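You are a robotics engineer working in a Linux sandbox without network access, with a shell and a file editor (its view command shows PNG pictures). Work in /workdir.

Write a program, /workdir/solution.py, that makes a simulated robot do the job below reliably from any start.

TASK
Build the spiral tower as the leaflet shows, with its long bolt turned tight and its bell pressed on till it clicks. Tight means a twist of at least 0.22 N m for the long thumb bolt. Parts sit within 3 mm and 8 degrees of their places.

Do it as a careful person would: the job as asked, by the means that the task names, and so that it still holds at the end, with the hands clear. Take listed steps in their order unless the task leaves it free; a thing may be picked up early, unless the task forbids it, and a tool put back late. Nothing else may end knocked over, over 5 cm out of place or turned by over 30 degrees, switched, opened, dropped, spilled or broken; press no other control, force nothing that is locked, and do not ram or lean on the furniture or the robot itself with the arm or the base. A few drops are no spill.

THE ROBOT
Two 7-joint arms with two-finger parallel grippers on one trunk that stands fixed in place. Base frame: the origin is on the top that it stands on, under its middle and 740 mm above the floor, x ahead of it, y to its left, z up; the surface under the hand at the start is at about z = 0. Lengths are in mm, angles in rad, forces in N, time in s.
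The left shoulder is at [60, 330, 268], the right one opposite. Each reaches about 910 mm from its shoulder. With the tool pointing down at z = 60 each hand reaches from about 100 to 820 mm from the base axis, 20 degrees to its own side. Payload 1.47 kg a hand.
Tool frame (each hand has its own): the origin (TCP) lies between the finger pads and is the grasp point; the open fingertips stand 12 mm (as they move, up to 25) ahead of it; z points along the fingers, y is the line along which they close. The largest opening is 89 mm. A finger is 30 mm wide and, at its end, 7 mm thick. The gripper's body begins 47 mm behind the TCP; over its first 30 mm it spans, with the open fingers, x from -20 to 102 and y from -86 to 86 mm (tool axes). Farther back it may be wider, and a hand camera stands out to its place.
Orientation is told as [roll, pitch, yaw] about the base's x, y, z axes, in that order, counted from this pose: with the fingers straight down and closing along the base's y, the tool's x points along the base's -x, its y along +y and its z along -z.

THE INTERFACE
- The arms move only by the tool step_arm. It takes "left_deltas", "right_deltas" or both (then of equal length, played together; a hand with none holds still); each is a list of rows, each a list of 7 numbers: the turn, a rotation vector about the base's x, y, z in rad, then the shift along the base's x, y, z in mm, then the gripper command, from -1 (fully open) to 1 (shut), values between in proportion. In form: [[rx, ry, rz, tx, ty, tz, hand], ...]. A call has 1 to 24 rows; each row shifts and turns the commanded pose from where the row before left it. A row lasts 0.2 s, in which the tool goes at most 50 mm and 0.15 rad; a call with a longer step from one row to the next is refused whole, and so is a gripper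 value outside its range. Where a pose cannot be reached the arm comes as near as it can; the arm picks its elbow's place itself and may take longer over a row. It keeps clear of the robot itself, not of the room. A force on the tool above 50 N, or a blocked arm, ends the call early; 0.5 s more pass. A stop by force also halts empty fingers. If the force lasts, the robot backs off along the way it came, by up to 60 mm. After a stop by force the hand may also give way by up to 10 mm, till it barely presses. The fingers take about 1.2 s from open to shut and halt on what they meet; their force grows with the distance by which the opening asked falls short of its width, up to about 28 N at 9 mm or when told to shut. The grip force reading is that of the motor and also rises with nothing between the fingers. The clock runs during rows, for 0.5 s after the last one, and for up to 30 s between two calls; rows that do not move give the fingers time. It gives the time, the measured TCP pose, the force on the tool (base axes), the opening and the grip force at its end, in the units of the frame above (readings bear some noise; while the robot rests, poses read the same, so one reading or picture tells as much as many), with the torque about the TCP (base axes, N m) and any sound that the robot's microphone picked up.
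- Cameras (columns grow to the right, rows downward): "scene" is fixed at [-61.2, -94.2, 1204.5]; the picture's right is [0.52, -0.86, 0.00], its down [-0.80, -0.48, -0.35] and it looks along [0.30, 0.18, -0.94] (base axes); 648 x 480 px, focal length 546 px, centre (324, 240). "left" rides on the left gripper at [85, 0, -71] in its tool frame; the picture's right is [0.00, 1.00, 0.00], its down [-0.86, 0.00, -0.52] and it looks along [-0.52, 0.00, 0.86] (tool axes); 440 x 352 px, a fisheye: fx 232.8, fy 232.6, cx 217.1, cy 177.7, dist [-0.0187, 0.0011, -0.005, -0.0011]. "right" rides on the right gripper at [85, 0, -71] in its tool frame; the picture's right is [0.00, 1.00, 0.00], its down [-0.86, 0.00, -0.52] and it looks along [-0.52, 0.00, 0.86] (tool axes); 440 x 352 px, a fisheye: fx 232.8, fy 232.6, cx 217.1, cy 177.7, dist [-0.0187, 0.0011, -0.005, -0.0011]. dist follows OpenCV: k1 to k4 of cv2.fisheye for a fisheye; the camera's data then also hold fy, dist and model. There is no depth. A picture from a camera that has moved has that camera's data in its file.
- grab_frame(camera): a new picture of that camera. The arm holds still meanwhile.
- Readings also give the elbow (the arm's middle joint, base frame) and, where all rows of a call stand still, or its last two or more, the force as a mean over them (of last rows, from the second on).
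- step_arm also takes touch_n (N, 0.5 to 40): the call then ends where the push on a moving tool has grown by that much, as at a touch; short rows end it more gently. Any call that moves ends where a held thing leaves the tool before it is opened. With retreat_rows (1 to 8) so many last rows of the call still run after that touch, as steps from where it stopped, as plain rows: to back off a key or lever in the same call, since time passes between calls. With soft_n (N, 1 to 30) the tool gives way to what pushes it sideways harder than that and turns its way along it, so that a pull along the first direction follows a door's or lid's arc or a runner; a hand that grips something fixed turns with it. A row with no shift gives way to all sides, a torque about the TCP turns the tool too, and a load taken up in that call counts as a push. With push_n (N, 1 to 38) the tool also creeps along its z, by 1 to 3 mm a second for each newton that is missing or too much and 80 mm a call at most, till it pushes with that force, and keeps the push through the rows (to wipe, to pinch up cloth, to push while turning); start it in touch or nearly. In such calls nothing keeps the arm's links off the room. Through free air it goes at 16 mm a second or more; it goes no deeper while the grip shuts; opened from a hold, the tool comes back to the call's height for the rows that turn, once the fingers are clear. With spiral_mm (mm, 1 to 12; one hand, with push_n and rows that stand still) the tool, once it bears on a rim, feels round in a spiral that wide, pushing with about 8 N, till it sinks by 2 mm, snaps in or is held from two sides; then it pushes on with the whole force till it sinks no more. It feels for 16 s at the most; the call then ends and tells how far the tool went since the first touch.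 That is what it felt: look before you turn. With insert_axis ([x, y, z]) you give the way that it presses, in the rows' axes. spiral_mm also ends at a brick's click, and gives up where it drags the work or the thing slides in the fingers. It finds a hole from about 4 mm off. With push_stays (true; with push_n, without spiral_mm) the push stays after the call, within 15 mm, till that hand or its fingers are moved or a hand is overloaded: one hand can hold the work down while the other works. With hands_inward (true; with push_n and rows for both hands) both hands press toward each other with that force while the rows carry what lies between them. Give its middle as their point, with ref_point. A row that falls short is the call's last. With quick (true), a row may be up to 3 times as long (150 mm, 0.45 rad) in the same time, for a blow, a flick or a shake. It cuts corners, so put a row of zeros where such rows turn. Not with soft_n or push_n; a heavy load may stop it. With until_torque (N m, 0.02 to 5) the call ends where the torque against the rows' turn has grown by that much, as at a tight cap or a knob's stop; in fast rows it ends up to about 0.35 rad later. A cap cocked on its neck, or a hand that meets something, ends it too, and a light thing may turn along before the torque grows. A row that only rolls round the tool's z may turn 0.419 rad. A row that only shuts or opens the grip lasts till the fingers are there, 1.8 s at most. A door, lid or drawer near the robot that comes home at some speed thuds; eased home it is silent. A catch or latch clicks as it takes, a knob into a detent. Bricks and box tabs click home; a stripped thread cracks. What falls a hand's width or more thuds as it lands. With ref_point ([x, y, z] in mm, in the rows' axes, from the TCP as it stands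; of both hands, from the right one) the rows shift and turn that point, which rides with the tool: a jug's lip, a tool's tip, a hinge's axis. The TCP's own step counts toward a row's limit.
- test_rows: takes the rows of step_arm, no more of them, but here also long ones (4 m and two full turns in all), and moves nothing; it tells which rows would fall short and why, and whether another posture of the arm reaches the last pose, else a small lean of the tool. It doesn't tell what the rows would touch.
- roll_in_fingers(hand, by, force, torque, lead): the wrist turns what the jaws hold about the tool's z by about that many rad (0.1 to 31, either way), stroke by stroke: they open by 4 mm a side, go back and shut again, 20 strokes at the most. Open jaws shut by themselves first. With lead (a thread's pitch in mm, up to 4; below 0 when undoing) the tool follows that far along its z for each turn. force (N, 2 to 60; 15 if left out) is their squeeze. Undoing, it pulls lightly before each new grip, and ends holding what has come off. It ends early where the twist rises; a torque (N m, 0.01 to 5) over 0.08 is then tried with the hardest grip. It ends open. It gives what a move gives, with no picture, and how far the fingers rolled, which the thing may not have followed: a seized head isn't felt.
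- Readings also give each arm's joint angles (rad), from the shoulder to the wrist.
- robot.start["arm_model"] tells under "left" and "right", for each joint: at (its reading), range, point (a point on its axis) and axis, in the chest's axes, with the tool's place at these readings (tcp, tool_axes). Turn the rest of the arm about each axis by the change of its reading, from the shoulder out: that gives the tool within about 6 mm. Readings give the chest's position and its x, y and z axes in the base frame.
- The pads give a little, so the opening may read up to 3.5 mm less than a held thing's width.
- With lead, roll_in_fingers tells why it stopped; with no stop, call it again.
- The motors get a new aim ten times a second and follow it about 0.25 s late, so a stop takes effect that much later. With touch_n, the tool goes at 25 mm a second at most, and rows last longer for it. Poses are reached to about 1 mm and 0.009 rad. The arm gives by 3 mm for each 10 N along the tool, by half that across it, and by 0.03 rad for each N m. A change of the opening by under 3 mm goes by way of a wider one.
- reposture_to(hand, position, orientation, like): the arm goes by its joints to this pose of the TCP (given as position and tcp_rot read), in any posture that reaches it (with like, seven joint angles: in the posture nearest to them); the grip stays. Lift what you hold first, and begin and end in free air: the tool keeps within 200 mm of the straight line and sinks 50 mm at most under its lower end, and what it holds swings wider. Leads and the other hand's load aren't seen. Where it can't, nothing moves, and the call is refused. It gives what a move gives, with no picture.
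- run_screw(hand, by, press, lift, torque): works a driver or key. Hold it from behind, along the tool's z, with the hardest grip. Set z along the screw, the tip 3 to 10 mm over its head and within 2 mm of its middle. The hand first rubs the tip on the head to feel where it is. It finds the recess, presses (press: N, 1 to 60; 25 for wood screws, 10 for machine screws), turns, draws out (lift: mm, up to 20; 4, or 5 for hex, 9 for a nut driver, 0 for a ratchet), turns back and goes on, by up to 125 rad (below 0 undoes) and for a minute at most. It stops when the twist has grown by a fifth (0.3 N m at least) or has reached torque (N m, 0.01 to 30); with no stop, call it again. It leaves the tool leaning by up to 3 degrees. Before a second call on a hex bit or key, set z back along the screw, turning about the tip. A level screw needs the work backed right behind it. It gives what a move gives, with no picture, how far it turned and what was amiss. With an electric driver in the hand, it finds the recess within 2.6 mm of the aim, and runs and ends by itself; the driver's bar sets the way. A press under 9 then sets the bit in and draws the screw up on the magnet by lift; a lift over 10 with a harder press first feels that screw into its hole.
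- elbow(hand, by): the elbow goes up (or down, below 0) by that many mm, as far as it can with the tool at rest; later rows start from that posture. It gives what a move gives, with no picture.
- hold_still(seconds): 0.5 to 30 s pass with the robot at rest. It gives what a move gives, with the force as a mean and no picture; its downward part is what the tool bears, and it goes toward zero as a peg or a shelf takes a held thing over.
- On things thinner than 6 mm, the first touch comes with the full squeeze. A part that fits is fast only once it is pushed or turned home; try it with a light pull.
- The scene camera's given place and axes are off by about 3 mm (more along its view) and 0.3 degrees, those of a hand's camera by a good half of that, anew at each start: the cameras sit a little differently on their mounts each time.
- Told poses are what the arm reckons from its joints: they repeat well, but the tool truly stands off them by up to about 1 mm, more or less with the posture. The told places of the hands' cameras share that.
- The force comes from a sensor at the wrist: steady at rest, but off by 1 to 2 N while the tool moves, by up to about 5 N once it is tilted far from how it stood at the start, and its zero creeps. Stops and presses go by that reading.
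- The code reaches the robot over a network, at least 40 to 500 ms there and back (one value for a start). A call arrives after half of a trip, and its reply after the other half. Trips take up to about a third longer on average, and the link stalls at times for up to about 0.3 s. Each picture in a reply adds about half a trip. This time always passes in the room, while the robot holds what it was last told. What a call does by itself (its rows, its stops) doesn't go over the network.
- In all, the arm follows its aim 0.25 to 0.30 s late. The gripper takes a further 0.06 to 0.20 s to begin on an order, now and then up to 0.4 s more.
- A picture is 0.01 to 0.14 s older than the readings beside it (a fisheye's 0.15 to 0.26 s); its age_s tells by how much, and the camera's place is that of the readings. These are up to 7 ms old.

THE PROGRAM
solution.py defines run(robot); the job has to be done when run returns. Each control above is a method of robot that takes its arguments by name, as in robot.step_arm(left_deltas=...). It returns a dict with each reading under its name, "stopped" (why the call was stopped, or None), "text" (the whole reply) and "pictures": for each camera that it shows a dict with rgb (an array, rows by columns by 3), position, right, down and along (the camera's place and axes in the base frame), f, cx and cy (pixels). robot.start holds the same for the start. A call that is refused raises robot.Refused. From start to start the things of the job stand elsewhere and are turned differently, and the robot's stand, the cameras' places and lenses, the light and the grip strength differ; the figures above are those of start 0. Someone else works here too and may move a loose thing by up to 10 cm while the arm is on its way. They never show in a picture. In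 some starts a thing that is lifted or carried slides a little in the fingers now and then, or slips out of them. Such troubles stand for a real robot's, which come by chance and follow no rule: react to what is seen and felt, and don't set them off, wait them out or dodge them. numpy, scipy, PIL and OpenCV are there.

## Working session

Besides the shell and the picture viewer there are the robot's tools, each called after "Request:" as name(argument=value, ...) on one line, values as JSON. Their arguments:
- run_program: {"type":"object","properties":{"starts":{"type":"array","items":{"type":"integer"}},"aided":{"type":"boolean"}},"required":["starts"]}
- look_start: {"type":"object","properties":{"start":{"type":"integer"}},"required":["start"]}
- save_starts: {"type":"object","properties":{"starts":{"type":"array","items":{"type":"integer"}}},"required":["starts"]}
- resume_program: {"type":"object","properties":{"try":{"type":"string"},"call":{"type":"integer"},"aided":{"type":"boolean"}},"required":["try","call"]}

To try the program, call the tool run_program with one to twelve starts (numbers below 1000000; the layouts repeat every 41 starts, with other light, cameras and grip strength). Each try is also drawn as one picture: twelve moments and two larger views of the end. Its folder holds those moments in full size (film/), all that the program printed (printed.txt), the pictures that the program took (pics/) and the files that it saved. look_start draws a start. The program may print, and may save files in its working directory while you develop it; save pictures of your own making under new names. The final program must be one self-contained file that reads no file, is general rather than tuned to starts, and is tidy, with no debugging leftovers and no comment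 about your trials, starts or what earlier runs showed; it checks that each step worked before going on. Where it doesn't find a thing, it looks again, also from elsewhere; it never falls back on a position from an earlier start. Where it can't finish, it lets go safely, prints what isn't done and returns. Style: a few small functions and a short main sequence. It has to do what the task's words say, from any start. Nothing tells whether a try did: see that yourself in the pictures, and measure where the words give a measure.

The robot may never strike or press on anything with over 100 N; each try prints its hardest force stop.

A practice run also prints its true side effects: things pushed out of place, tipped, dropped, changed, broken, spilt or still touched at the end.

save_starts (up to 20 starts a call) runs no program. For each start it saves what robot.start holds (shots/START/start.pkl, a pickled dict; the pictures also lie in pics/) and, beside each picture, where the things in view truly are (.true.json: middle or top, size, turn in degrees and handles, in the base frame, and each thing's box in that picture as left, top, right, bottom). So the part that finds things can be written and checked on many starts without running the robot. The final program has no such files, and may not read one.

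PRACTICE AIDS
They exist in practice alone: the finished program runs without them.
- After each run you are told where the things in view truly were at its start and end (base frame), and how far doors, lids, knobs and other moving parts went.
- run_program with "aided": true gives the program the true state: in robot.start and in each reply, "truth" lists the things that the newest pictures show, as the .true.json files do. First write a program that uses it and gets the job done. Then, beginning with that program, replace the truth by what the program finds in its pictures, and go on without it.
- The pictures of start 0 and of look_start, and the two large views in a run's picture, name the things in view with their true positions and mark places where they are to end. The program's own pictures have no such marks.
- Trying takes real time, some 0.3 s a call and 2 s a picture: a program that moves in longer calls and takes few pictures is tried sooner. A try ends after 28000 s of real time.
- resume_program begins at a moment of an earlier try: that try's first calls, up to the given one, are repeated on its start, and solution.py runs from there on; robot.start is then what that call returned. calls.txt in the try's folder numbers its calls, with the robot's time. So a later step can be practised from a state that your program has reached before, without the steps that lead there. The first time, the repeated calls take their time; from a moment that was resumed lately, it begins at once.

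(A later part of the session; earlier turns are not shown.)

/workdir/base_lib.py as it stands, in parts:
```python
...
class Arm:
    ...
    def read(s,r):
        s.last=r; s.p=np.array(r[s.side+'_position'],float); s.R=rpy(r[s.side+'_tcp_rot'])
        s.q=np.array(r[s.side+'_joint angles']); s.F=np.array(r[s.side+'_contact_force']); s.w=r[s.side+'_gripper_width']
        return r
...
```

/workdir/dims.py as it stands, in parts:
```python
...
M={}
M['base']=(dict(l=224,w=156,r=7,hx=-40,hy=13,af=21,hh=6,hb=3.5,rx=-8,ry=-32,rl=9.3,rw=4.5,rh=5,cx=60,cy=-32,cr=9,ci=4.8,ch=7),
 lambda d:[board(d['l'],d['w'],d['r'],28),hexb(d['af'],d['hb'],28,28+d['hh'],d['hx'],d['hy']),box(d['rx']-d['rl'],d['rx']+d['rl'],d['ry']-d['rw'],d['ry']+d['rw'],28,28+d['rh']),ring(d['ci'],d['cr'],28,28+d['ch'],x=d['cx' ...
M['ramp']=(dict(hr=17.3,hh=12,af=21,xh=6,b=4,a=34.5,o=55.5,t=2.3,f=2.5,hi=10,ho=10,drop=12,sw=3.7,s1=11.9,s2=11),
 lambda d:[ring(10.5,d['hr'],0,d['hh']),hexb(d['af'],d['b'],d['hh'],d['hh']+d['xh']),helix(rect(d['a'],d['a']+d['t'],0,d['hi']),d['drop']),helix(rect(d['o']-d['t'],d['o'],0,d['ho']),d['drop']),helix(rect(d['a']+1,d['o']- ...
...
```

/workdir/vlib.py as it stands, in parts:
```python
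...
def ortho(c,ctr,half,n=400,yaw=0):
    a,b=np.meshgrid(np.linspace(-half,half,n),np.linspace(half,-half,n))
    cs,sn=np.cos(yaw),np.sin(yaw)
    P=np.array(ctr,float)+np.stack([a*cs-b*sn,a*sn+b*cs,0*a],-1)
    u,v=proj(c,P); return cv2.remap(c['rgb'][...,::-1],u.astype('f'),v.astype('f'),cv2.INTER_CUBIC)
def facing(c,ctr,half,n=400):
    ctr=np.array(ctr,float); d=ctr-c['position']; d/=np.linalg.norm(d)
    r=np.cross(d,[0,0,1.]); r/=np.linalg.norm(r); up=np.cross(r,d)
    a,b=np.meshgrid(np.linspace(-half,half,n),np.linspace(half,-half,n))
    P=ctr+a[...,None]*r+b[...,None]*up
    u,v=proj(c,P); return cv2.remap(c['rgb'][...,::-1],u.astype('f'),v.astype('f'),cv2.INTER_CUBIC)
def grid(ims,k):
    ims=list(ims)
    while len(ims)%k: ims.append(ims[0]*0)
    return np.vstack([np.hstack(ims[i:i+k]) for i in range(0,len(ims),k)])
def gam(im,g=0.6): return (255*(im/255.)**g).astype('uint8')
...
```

View /workdir/tmp/a.png

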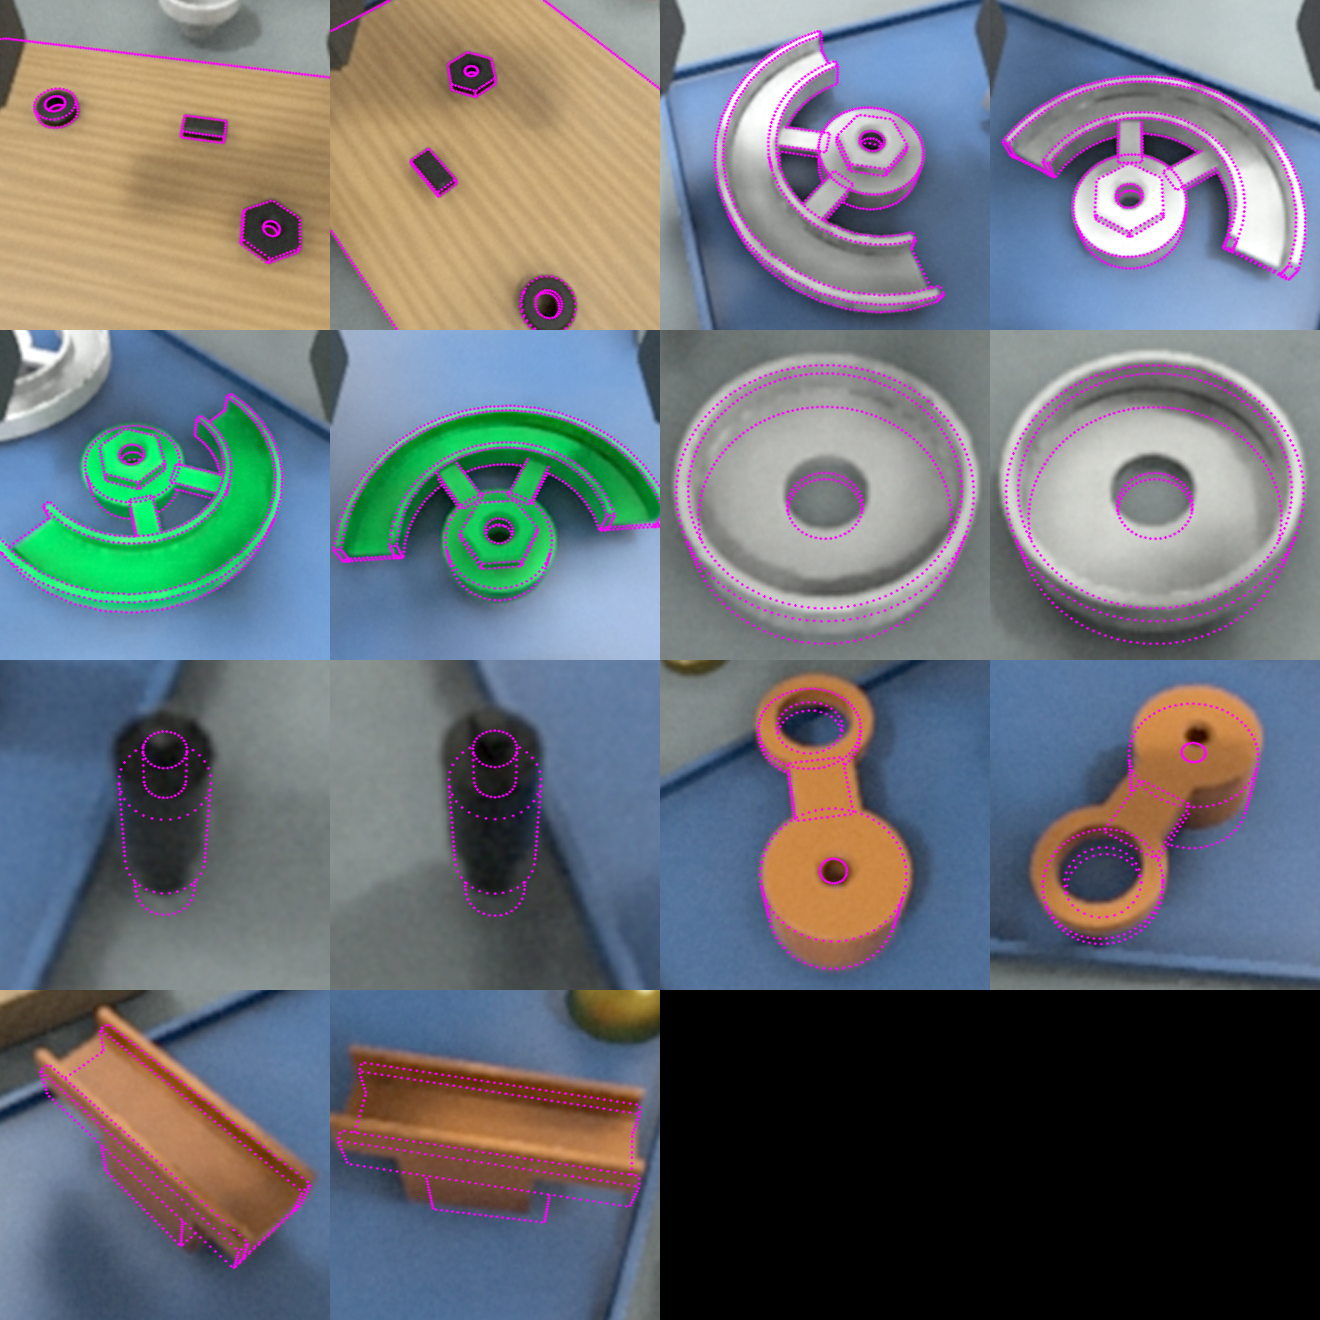

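```bash
cd /workdir; python3 - <<'E'
s=open('dims.py').read()
s=s.replace("d['r'],28)","d['r'],22)").replace("28,28+d","22,22+d")
s=s.replace("l=224,w=156,r=7,hx=-40,hy=13,af=21,hh=6,hb=3.5,rx=-8,ry=-32,rl=9.3,rw=4.5,rh=5,cx=60,cy=-32,cr=9,ci=4.8,ch=7","l=224,w=156,r=8,hx=-40,hy=13,af=22,hh=4.5,hb=3.2,rx=-9,ry=-32,rl=9.7,rw=4.7,rh=4.5,cx=60,cy=-32,cr=9.5,ci=4.8,ch=6")
s=s.replace("hr=17.3,hh=12,af=21,xh=6,b=4,a=34.5,o=55.5,t=2.3,f=2.5,hi=10,ho=10,drop=12,sw=3.7,s1=11.9,s2=11","hr=18,hh=12,af=22,xh=4.5,b=4.5,a=34.5,o=55.5,t=2.5,f=2,hi=10.3,ho=10.3,drop=12,sw=4.2,s1=11.9,s2=11.9")
open('dims.py','w').write(s)
E
time python3 dims.py
```

```text
base [342.77 -33.05   0.  ] 88.41 cam [1.45 0.5  2.58] [0.01 0.42 0.09] [np.float64(0.26), np.float64(0.65)]
{'l': 224.31, 'w': 155.89, 'r': 8.24, 'hx': -40.06, 'hy': 13.1, 'af': 21.31, 'hh': 4.39, 'hb': 3.05, 'rx': -8.97, 'ry': -32.1, 'rl': 9.56, 'rw': 4.68, 'rh': 4.3, 'cx': 60.31, 'cy': -32.1, 'cr': 9.52, 'ci': 4.68, 'ch': 5.73}
ramp [273.51 425.43   4.  ] -3.1 cam [ 0.72 -0.62 -3.02] [-0.33  0.12 -0.01] [np.float64(0.3), np.float64(0.58)]
{'hr': 19.44, 'hh': 11.91, 'af': 22.23, 'xh': 4.62, 'b': 4.47, 'a': 34.54, 'o': 56.2, 't': 2.87, 'f': 1.78, 'hi': 10.17, 'ho': 10.23, 'drop': 11.63, 'sw': 4.47, 's1': 11.4, 's2': 11.4}
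ramp [362.9  278.46   4.  ] -6.37 cam [-0.34  0.11 -1.01] [-0.12  0.14  0.12] [np.float64(0.33), np.float64(0.46)]
{'hr': 18.17, 'hh': 12.74, 'af': 22.38, 'xh': 4.47, 'b': 4.63, 'a': 34.88, 'o': 56.31, 't': 2.56, 'f': 2.24, 'hi': 10.7, 'ho': 10.8, 'drop': 12.25, 'sw': 4.33, 's1': 12.26, 's2': 12.3}
cup [ 419.54 -543.06    0.  ] -0.91 cam [-0. -0. -0.] [ 0. -0. -0.] [np.float64(0.3), np.float64(0.61)]
{'o': 34.21, 't': 3.26, 'h': 14.89, 'f': 3.9, 'f2': 2.56, 'b': 9.99}
post [ 447.39 -464.51    0.  ] 16.45 cam [-0. -0. -0.] [ 0. -0.  0.] [np.float64(0.34), np.float64(0.51)]
{'r0': 4.17, 'h0': 12.01, 'r1': 6.6, 'h1': 35.58, 'r2': 2.78, 'h2': 41.51}
bracket [ 457.19 -274.11    4.  ] -146.74 cam [-0. -0. -0.] [ 0. -0.  0.] [np.float64(0.46), np.float64(0.3)]
{'r': 17.32, 'h': 21.94, 'b': 2.92, 'w': 7.98, 'L': 45.51, 'ro': 15.01, 'ri': 9.4, 't': 3.01}
chute [ 383.82 -205.37    4.  ] 102.37 cam [-0. -0. -0.] [ 0. -0.  0.] [np.float64(0.32), np.float64(0.53)]
{'l': 32.96, 'w': 10.69, 't': 2.68, 'z0': 23.98, 'z1': 34.04, 'f': 2.53, 'dz': -4.81, 'x0': -14.83, 'x1': 14.79, 'fw': 10.0}
real	0m40.245s
user	0m59.855s
sys	0m0.240s
```

View /workdir/tmp/a.png

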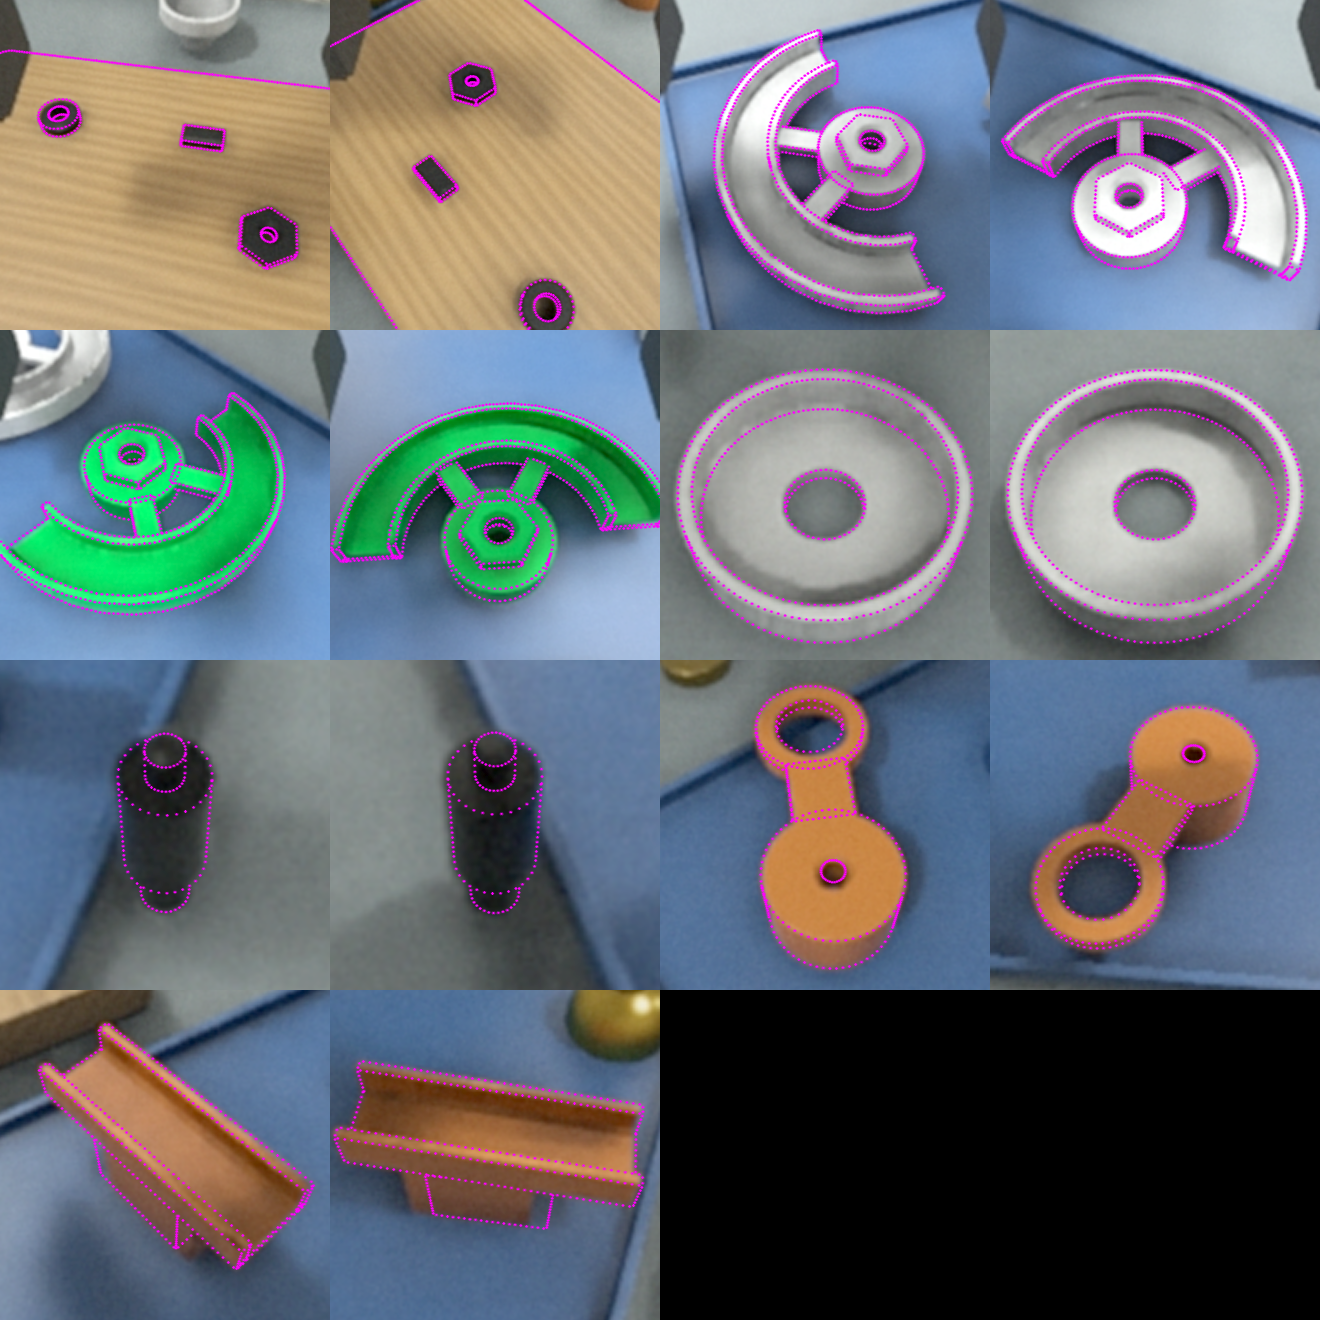

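```bash
cd /workdir
python3 -c "
from vlib import *
o=pickle.load(open('runs/006_start2/views.pkl','rb'))
ims=[]
for n,c,p,R,w in o:
    if n.startswith('chute'): print(n,p,w); ims.append(gam(facing(c,p+R[:,2]*20,45,260),.7))
    if n=='funnelT': ims.append(gam(facing(c,[475,-31,16],32,260),.9))
o=pickle.load(open('runs/005_start2/views.pkl','rb'))
ims.append(facing(o[22][1],[564,-289,4],32,260))
a=grid(ims,4)
o=pickle.load(open('runs/007_start3/survey.pkl','rb'))
b=np.hstack([ortho(o[1][1],[400,-520,4],200,520),ortho(o[4][1],[360,80,4],200,520)])
cv2.imwrite('tmp/a.png',np.vstack([a,b]))
"
```

```text
chute_own [ 384.1 -204.8  120.1] 20.9
chute [380.4 -98.8 308.2] 0.0
chute [379.7 -99.6 308.3] 0.0
chute [ 380.5 -131.4  300.2] 0.0
```

View /workdir/tmp/a.png

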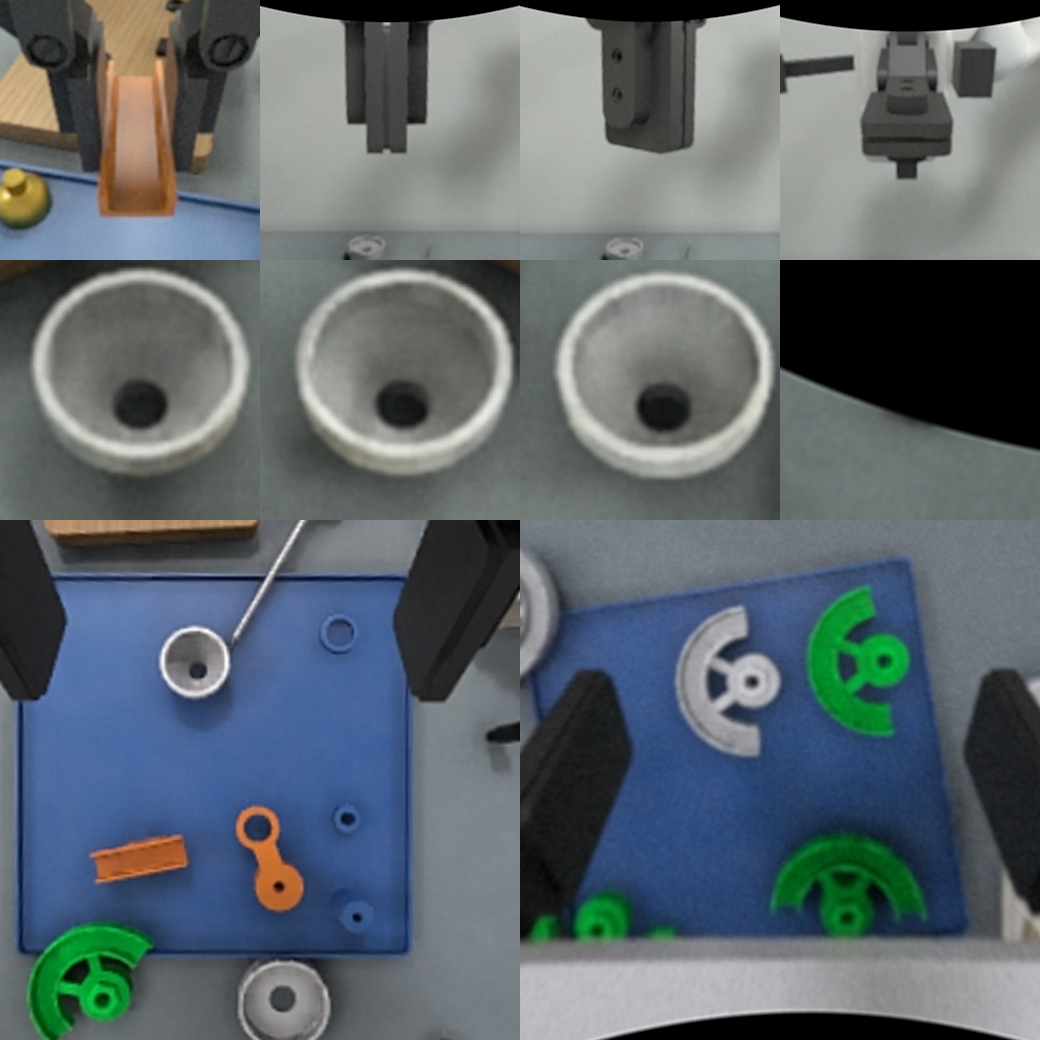

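```bash
cd /workdir; ls; ls src runs tmp | head -120
```

```text
base_lib.py
dims.py
explore.py
kin.py
pics
runs
shots
solution.py
src
start0
tmp
truth.pkl
vlib.py
runs:
002_start7
004_start2
005_start2
006_start2
007_start0
007_start28
007_start3
007_start8

src:
a_shapes.py
c_vision.py

tmp:
a.png
b.png
geo.py
leaf.py
lf0.png
lf1.png
lf2.png
sc0.png
sc1.png
sc2.png
sc3.png
sc4.png
stats.py
```

```bash
cd /workdir; cat src/a_shapes.py src/c_vision.py; cat kin.py; cat base_lib.py
```

```text
import itertools

import cv2
import numpy as np
from scipy.spatial.transform import Rotation

PI = np.pi
UP = np.array([0.0, 0.0, 1.0])


# ---------------------------------------------------------------- poses

def pose(x=0.0, y=0.0, z=0.0, yaw=0.0, pitch=0.0, roll=0.0):
    T = np.eye(4)
    T[:3, :3] = Rotation.from_euler("xyz", [roll, pitch, yaw]).as_matrix()
    T[:3, 3] = x, y, z
    return T


def inv(T):
    return np.linalg.inv(T)


def apply(T, points):
    return np.asarray(points) @ T[:3, :3].T + T[:3, 3]


def nudged(T, twist):
    """T shifted by twist[:3] and turned about its own origin by twist[3:], in base axes."""
    N = T.copy()
    N[:3, :3] = Rotation.from_rotvec(twist[3:]).as_matrix() @ T[:3, :3]
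    N[:3, 3] += twist[:3]
    return N


def twist_between(A, B):
    return np.r_[B[:3, 3] - A[:3, 3], Rotation.from_matrix(B[:3, :3] @ A[:3, :3].T).as_rotvec()]


def raised(T, height):
    return pose(z=height) @ T


def wrap(angle):
    return (angle + PI) % (2 * PI) - PI


def heading(T):
    return np.arctan2(T[1, 0], T[0, 0])


def norm(v):
    return np.linalg.norm(v, axis=-1)


# ---------------------------------------------------------------- shapes

def loft(sections, closed=False):
    """Outward triangles of the solid through a row of equally long loops."""
    a = np.asarray(sections, float)
    b = np.roll(a, -1, 0)
    caps = []
    if not closed:
        caps = [[s[0], s[i], s[i + 1]] for s in (a[0][::-1], a[-1]) for i in range(1, len(s) - 1)]
        a, b = a[:-1], b[:-1]
    c, d = np.roll(a, -1, 1), np.roll(b, -1, 1)
    tris = np.concatenate([np.stack(t, 2).reshape(-1, 3, 3) for t in ((a, c, d), (a, d, b))]
                          + [np.reshape(caps, (-1, 3, 3))])
    return tris if np.linalg.det(tris).sum() > 0 else tris[:, ::-1]


def lathe(profile, sides=32, x=0.0, y=0.0):
    """The solid swept by a loop of (radius, height) about an upright axis."""
    angles = PI / 2 + np.arange(sides) * 2 * PI / sides
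    return loft([[(x + r * np.cos(a), y + r * np.sin(a), z) for r, z in profile] for a in angles], True)


def ring(inner, outer, z0, z1, **where):
    return lathe([(inner, z0), (outer, z0), (outer, z1), (inner, z1)], **where)


def box(x0, x1, y0, y1, z0, z1):
    return loft([[(x0, y0, z), (x1, y0, z), (x1, y1, z), (x0, y1, z)] for z in (z0, z1)])


class Shape:
    """Triangles, and points along the edges at which a picture can show a line."""

    def __init__(self, *solids, spacing=1.5):
        tris = np.concatenate(solids)
        normals = np.cross(tris[:, 1] - tris[:, 0], tris[:, 2] - tris[:, 0])
        keep = norm(normals) > 1e-6
        self.tris, self.normals = tris[keep], normals[keep] / norm(normals[keep])[:, None]
        self.corners = np.unique(self.tris.reshape(-1, 3).round(3), axis=0)
        faces, rows = {}, []
        for tri, normal in zip(self.tris.round(3) + 0.0, self.normals):
            for a, b in zip(tri, np.roll(tri, 1, 0)):
                faces[(*a, *b)] = normal
        for ends, left in faces.items():
            right = faces.get(ends[3:] + ends[:3])
            if right is not None and ends[:3] < ends[3:] and left @ right < 0.998:
                a, b = np.reshape(ends, (2, 3))
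                count = max(1, round(norm(b - a) / spacing))
                rows += [(a + (b - a) * (i + 0.5) / count, (b - a) / norm(b - a), left, right)
                         for i in range(count)]
        self.points, self.tangents, self.left, self.right = np.swapaxes(rows, 0, 1)
        self.sharp = np.sum(self.left * self.right, 1) < 0.8


# ---------------------------------------------------------------- seeing

class View:
    """A picture from a hand's fisheye camera."""

    def __init__(self, picture, mount=np.eye(4), hidden=()):
        self.lens = picture
        self.told = np.eye(4)
        axes = np.column_stack([picture[k] for k in ("right", "down", "along")])
        self.told[:3, :3] = Rotation.from_matrix(axes).as_matrix()
        self.told[:3, 3] = picture["position"]
        self.frame = self.told @ mount
        self.hidden = list(hidden)
        self.rgb = cv2.GaussianBlur(picture["rgb"].astype(np.float32), (0, 0), 0.6)
        self.tone = 40 * np.log(self.rgb + 40)

    def project(self, points):
        p = (points - self.frame[:3, 3]) @ self.frame[:3, :3]
        r = np.maximum(norm(p[..., :2]), 1e-9)
        angle = np.minimum(np.arctan2(r, p[..., 2]), 1.3)
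        bent = angle * np.polyval([*self.lens["dist"][::-1], 1], angle ** 2)
        scale = (bent / r)[..., None] * (self.lens["f"], self.lens["fy"])
        return p[..., :2] * scale + (self.lens["cx"], self.lens["cy"])

    def ground(self, pixels, height):
        """Where the rays through these pixels meet a level plane."""
        p = (np.asarray(pixels) - (self.lens["cx"], self.lens["cy"])) / (self.lens["f"], self.lens["fy"])
        angle = bent = np.maximum(norm(p), 1e-9)
        for _ in range(4):
            angle = np.minimum(bent / np.polyval([*self.lens["dist"][::-1], 1], angle ** 2), 1.3)
        rays = np.concatenate([p * (np.sin(angle) / bent)[..., None], np.cos(angle)[..., None]], -1)
        rays = rays @ self.frame[:3, :3].T
        return self.frame[:3, 3] + rays * ((height - self.frame[2, 3]) / np.minimum(rays[..., 2:], -0.05))

    def shows(self, pixels):
        off = pixels - (self.lens["cx"], self.lens["cy"])
        return (norm(off) < 222) & np.all((pixels > 3) & (pixels < np.array(self.rgb.shape[1::-1]) - 4), -1)

    def covered(self, points, tris):
        """Which of the points lie behind one of the triangles."""
        eye = self.frame[:3, 3]
        tris = tris - eye
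        tris = tris[np.linalg.det(tris) < -1e-3]
        rays = (points - eye) * (1 - 0.6 / norm(points - eye))[:, None]
        a, b, c = np.linalg.inv(tris).transpose(2, 0, 1).astype(np.float32) @ rays.T.astype(np.float32)
        return ((a > 0) & (b > 0) & (c > 0) & (a + b + c > 1)).any(0)

    def edges(self, shape, T, others=()):
        """Indices of the shape's edge points that can be seen when it stands at T."""
        rays = shape.points - apply(inv(T), self.frame[:3, 3])
        left, right = np.sum(rays * shape.left, 1) < 0, np.sum(rays * shape.right, 1) < 0
        index = np.flatnonzero((left ^ right) | (left & shape.sharp))
        index = index[self.shows(self.project(apply(T, shape.points[index])))]
        for tris in [apply(T, shape.tris), *self.hidden, *others]:
            index = index[~self.covered(apply(T, shape.points[index]), tris)]
        return index

    def across(self, points, tangents):
        """Pixels of edge points, and the picture's unit vectors across those edges."""
        pixels = self.project(points)
        along = self.project(points + 0.5 * tangents) - pixels
        return pixels, along[:, ::-1] * (1, -1) / np.maximum(norm(along), 1e-6)[:, None]

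    def gaps(self, pixels, normals, reach):
        """How far across each edge the picture's own line lies, and how clear it is (0 to 1)."""
        steps = np.arange(-reach - 1, reach + 1.01, 0.5)
        spots = pixels[:, None] + steps[:, None] * normals[:, None]
        along = (normals[:, ::-1] * (1, -1))[:, None]
        tone = sum(cv2.remap(self.tone, (spots + k * along).astype(np.float32), None, cv2.INTER_CUBIC)
                   for k in (-1, 0, 1)) / 3
        slope = norm(tone[:, 2:] - tone[:, :-2])
        before, peak, after = slope[:, :-2], slope[:, 1:-1], slope[:, 2:]
        clear = peak ** 2 / (peak ** 2 + 4.0) * ((peak >= before) & (peak > after))
        gap = steps[2:-2] + 0.25 * (before - after) / np.minimum(before - 2 * peak + after, -1e-6)
        best = np.argmax(clear * np.exp(-2 * (steps[2:-2] / reach) ** 2), 1), 
        rows = np.arange(len(pixels))
        return np.clip(gap[rows, best[0]], -reach, reach), clear[rows, best[0]]

    def equations(self, points, tangents, reach):
        """For each edge point: pixels moved per mm of shift, the gap to close, and its weight."""
        pixels, normals = self.across(points, tangents)
        gap, clear = self.gaps(pixels, normals, reach)
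        slope = np.stack([np.sum((self.project(points + 0.1 * e) - pixels) * normals, 1) / 0.1
                          for e in np.eye(3)], 1)
        return slope, gap, clear / (1 + (gap / (0.35 * reach)) ** 2) ** 2
import pickle,numpy as np
from scipy.spatial.transform import Rotation as Rot
from scipy.optimize import least_squares
np.set_printoptions(precision=2,suppress=True,linewidth=170)
S=pickle.load(open('/workdir/shots/0/start.pkl','rb'))
R0=np.diag([-1.,1.,-1.])
def rpy(r): return Rot.from_euler('xyz',r).as_matrix()@R0
def fk(side,q):
    m=S['arm_model'][side]; R=np.eye(3); t=np.array([0,0,268.]); pts=[]
    for a,p,d in zip(m['axis'],m['point'],np.array(q)-m['at']):
        p=np.array(p); pts.append(R@p+t); Rj=Rot.from_rotvec(np.array(a)/np.linalg.norm(a)*d).as_matrix()
        t=t+R@(p-Rj@p); R=R@Rj
    return R@m['tcp']+t, R@np.array(m['tool_axes']).T, np.array(pts)
def ik(side,p,R,q0,q5):
    def f(q):
        pp,RR,_=fk(side,q)
        return np.r_[(pp-p)/100,Rot.from_matrix(RR@R.T).as_rotvec(),0.1*q[2],0.0*(q[4]-q5)]
    r=np.array(S['arm_model'][side]['range'])
    s=least_squares(f,np.clip(q0,r[:,0]+.01,r[:,1]-.01),bounds=(r[:,0],r[:,1]))
    return s.x,np.abs(s.fun[:6]).max()
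if __name__=='__main__':
  for z in (30,130,260):
    for q5 in (0,3.0):
        q=np.array([0,0,0,2.4,q5,0.6*(1 if q5==0 else -1),0])
        for r in (800,700,600,400,300,250,220,190,160,130,100):
            if r>700 and z>200: continue
            x,e=ik('right',np.array([60+r,-330,z]),rpy([0,0,np.pi if q5==0 else 0]),q,q5)
            _,_,pts=fk('right',x); print(z,r,x,'%.3f'%e,(pts[3]-[60,-330,0]).round(),(pts[4]-[60,-330,0]).round())
import numpy as np, cv2, pickle, time
from scipy.spatial.transform import Rotation as Rot
R0=np.diag([-1.,1.,-1.])
def rpy(r): return Rot.from_euler('xyz',r).as_matrix()@R0
class Arm:
    def __init__(s,robot,side):
        s.robot=robot; s.side=side; s.last=robot.start; s.g=-1
        s.read(robot.start)
    def read(s,r):
        s.last=r; s.p=np.array(r[s.side+'_position'],float); s.R=rpy(r[s.side+'_tcp_rot'])
        s.q=np.array(r[s.side+'_joint angles']); s.F=np.array(r[s.side+'_contact_force']); s.w=r[s.side+'_gripper_width']
        return r
    def step(s,rows,**k):
        r=s.robot.step_arm(**{s.side+'_deltas':[list(map(float,x)) for x in rows]},**k)
        if r['stopped']: print('stopped',r['stopped'])
        return s.read(r)
    def go(s,p,R=None,g=None,mm=40,rad=0.14,**k):
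        if g is not None: s.g=g
        d=np.array(p,float)-s.p
        w=np.zeros(3) if R is None else Rot.from_matrix(R@s.R.T).as_rotvec()
        n=int(max(1,np.ceil(np.linalg.norm(d)/mm),np.ceil(np.linalg.norm(w)/rad)))
        rows=[[*(w/n),*(d/n),s.g]]*n
        for i in range(0,n,24):
            r=s.step(rows[i:i+24],**k)
            if r['stopped']: break
        return r
    def shot(s):
        r=s.robot.grab_frame(camera=s.side)
        return r['pictures'][s.side]
SH={'left':np.array([60,330.]),'right':np.array([60,-330.])}
def azim(side,p): d=np.array(p[:2])-SH[side]; return np.arctan2(d[1],d[0])
def yaw_of(R):
    y=R[:,1]; return np.arctan2(y[1],y[0])-np.pi/2
def travel(a,p,yaw,pitch=0.,g=None):
    """polar path about the shoulder; yaw kept out of the wrist's dead zone"""
    if g is not None: a.g=g
    s=SH[a.side]; p=np.array(p,float)
    az0,az1=azim(a.side,a.p),azim(a.side,p)
    r0,r1=np.linalg.norm(a.p[:2]-s),np.linalg.norm(p[:2]-s)
    y0=yaw_of(a.R); sg=1 if a.side=='left' else -1
    est=np.pi+sg*a.q[6]
    psi0=est+((y0-az0-est+np.pi)%(2*np.pi)-np.pi); psi1=(yaw-az1)%(2*np.pi)
    Rl=Rot.from_euler('z',-y0).as_matrix()@a.R@R0.T; pit0=Rot.from_matrix(Rl).as_rotvec()[1]
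    n=int(np.ceil(max(1,np.hypot(np.hypot(r1-r0,max(r0,r1)*(az1-az0)),p[2]-a.p[2])/44,np.hypot(psi1+az1-psi0-az0,pitch-pit0)/0.135)))
    rows=[];pp,RR=a.p,a.R
    for t in np.linspace(0,1,n+1)[1:]:
        az=az0+t*(az1-az0); r=r0+t*(r1-r0)
        q=np.array([*(s+r*np.array([np.cos(az),np.sin(az)])),a.p[2]+t*(p[2]-a.p[2])])
        R=rpy([0,pit0+t*(pitch-pit0),psi0+t*(psi1-psi0)+az])
        rows.append([*Rot.from_matrix(R@RR.T).as_rotvec(),*(q-pp),a.g]); pp,RR=q,R
    for i in range(0,n,24):
        r=a.step(rows[i:i+24])
        if r['stopped']: break

    return r
```

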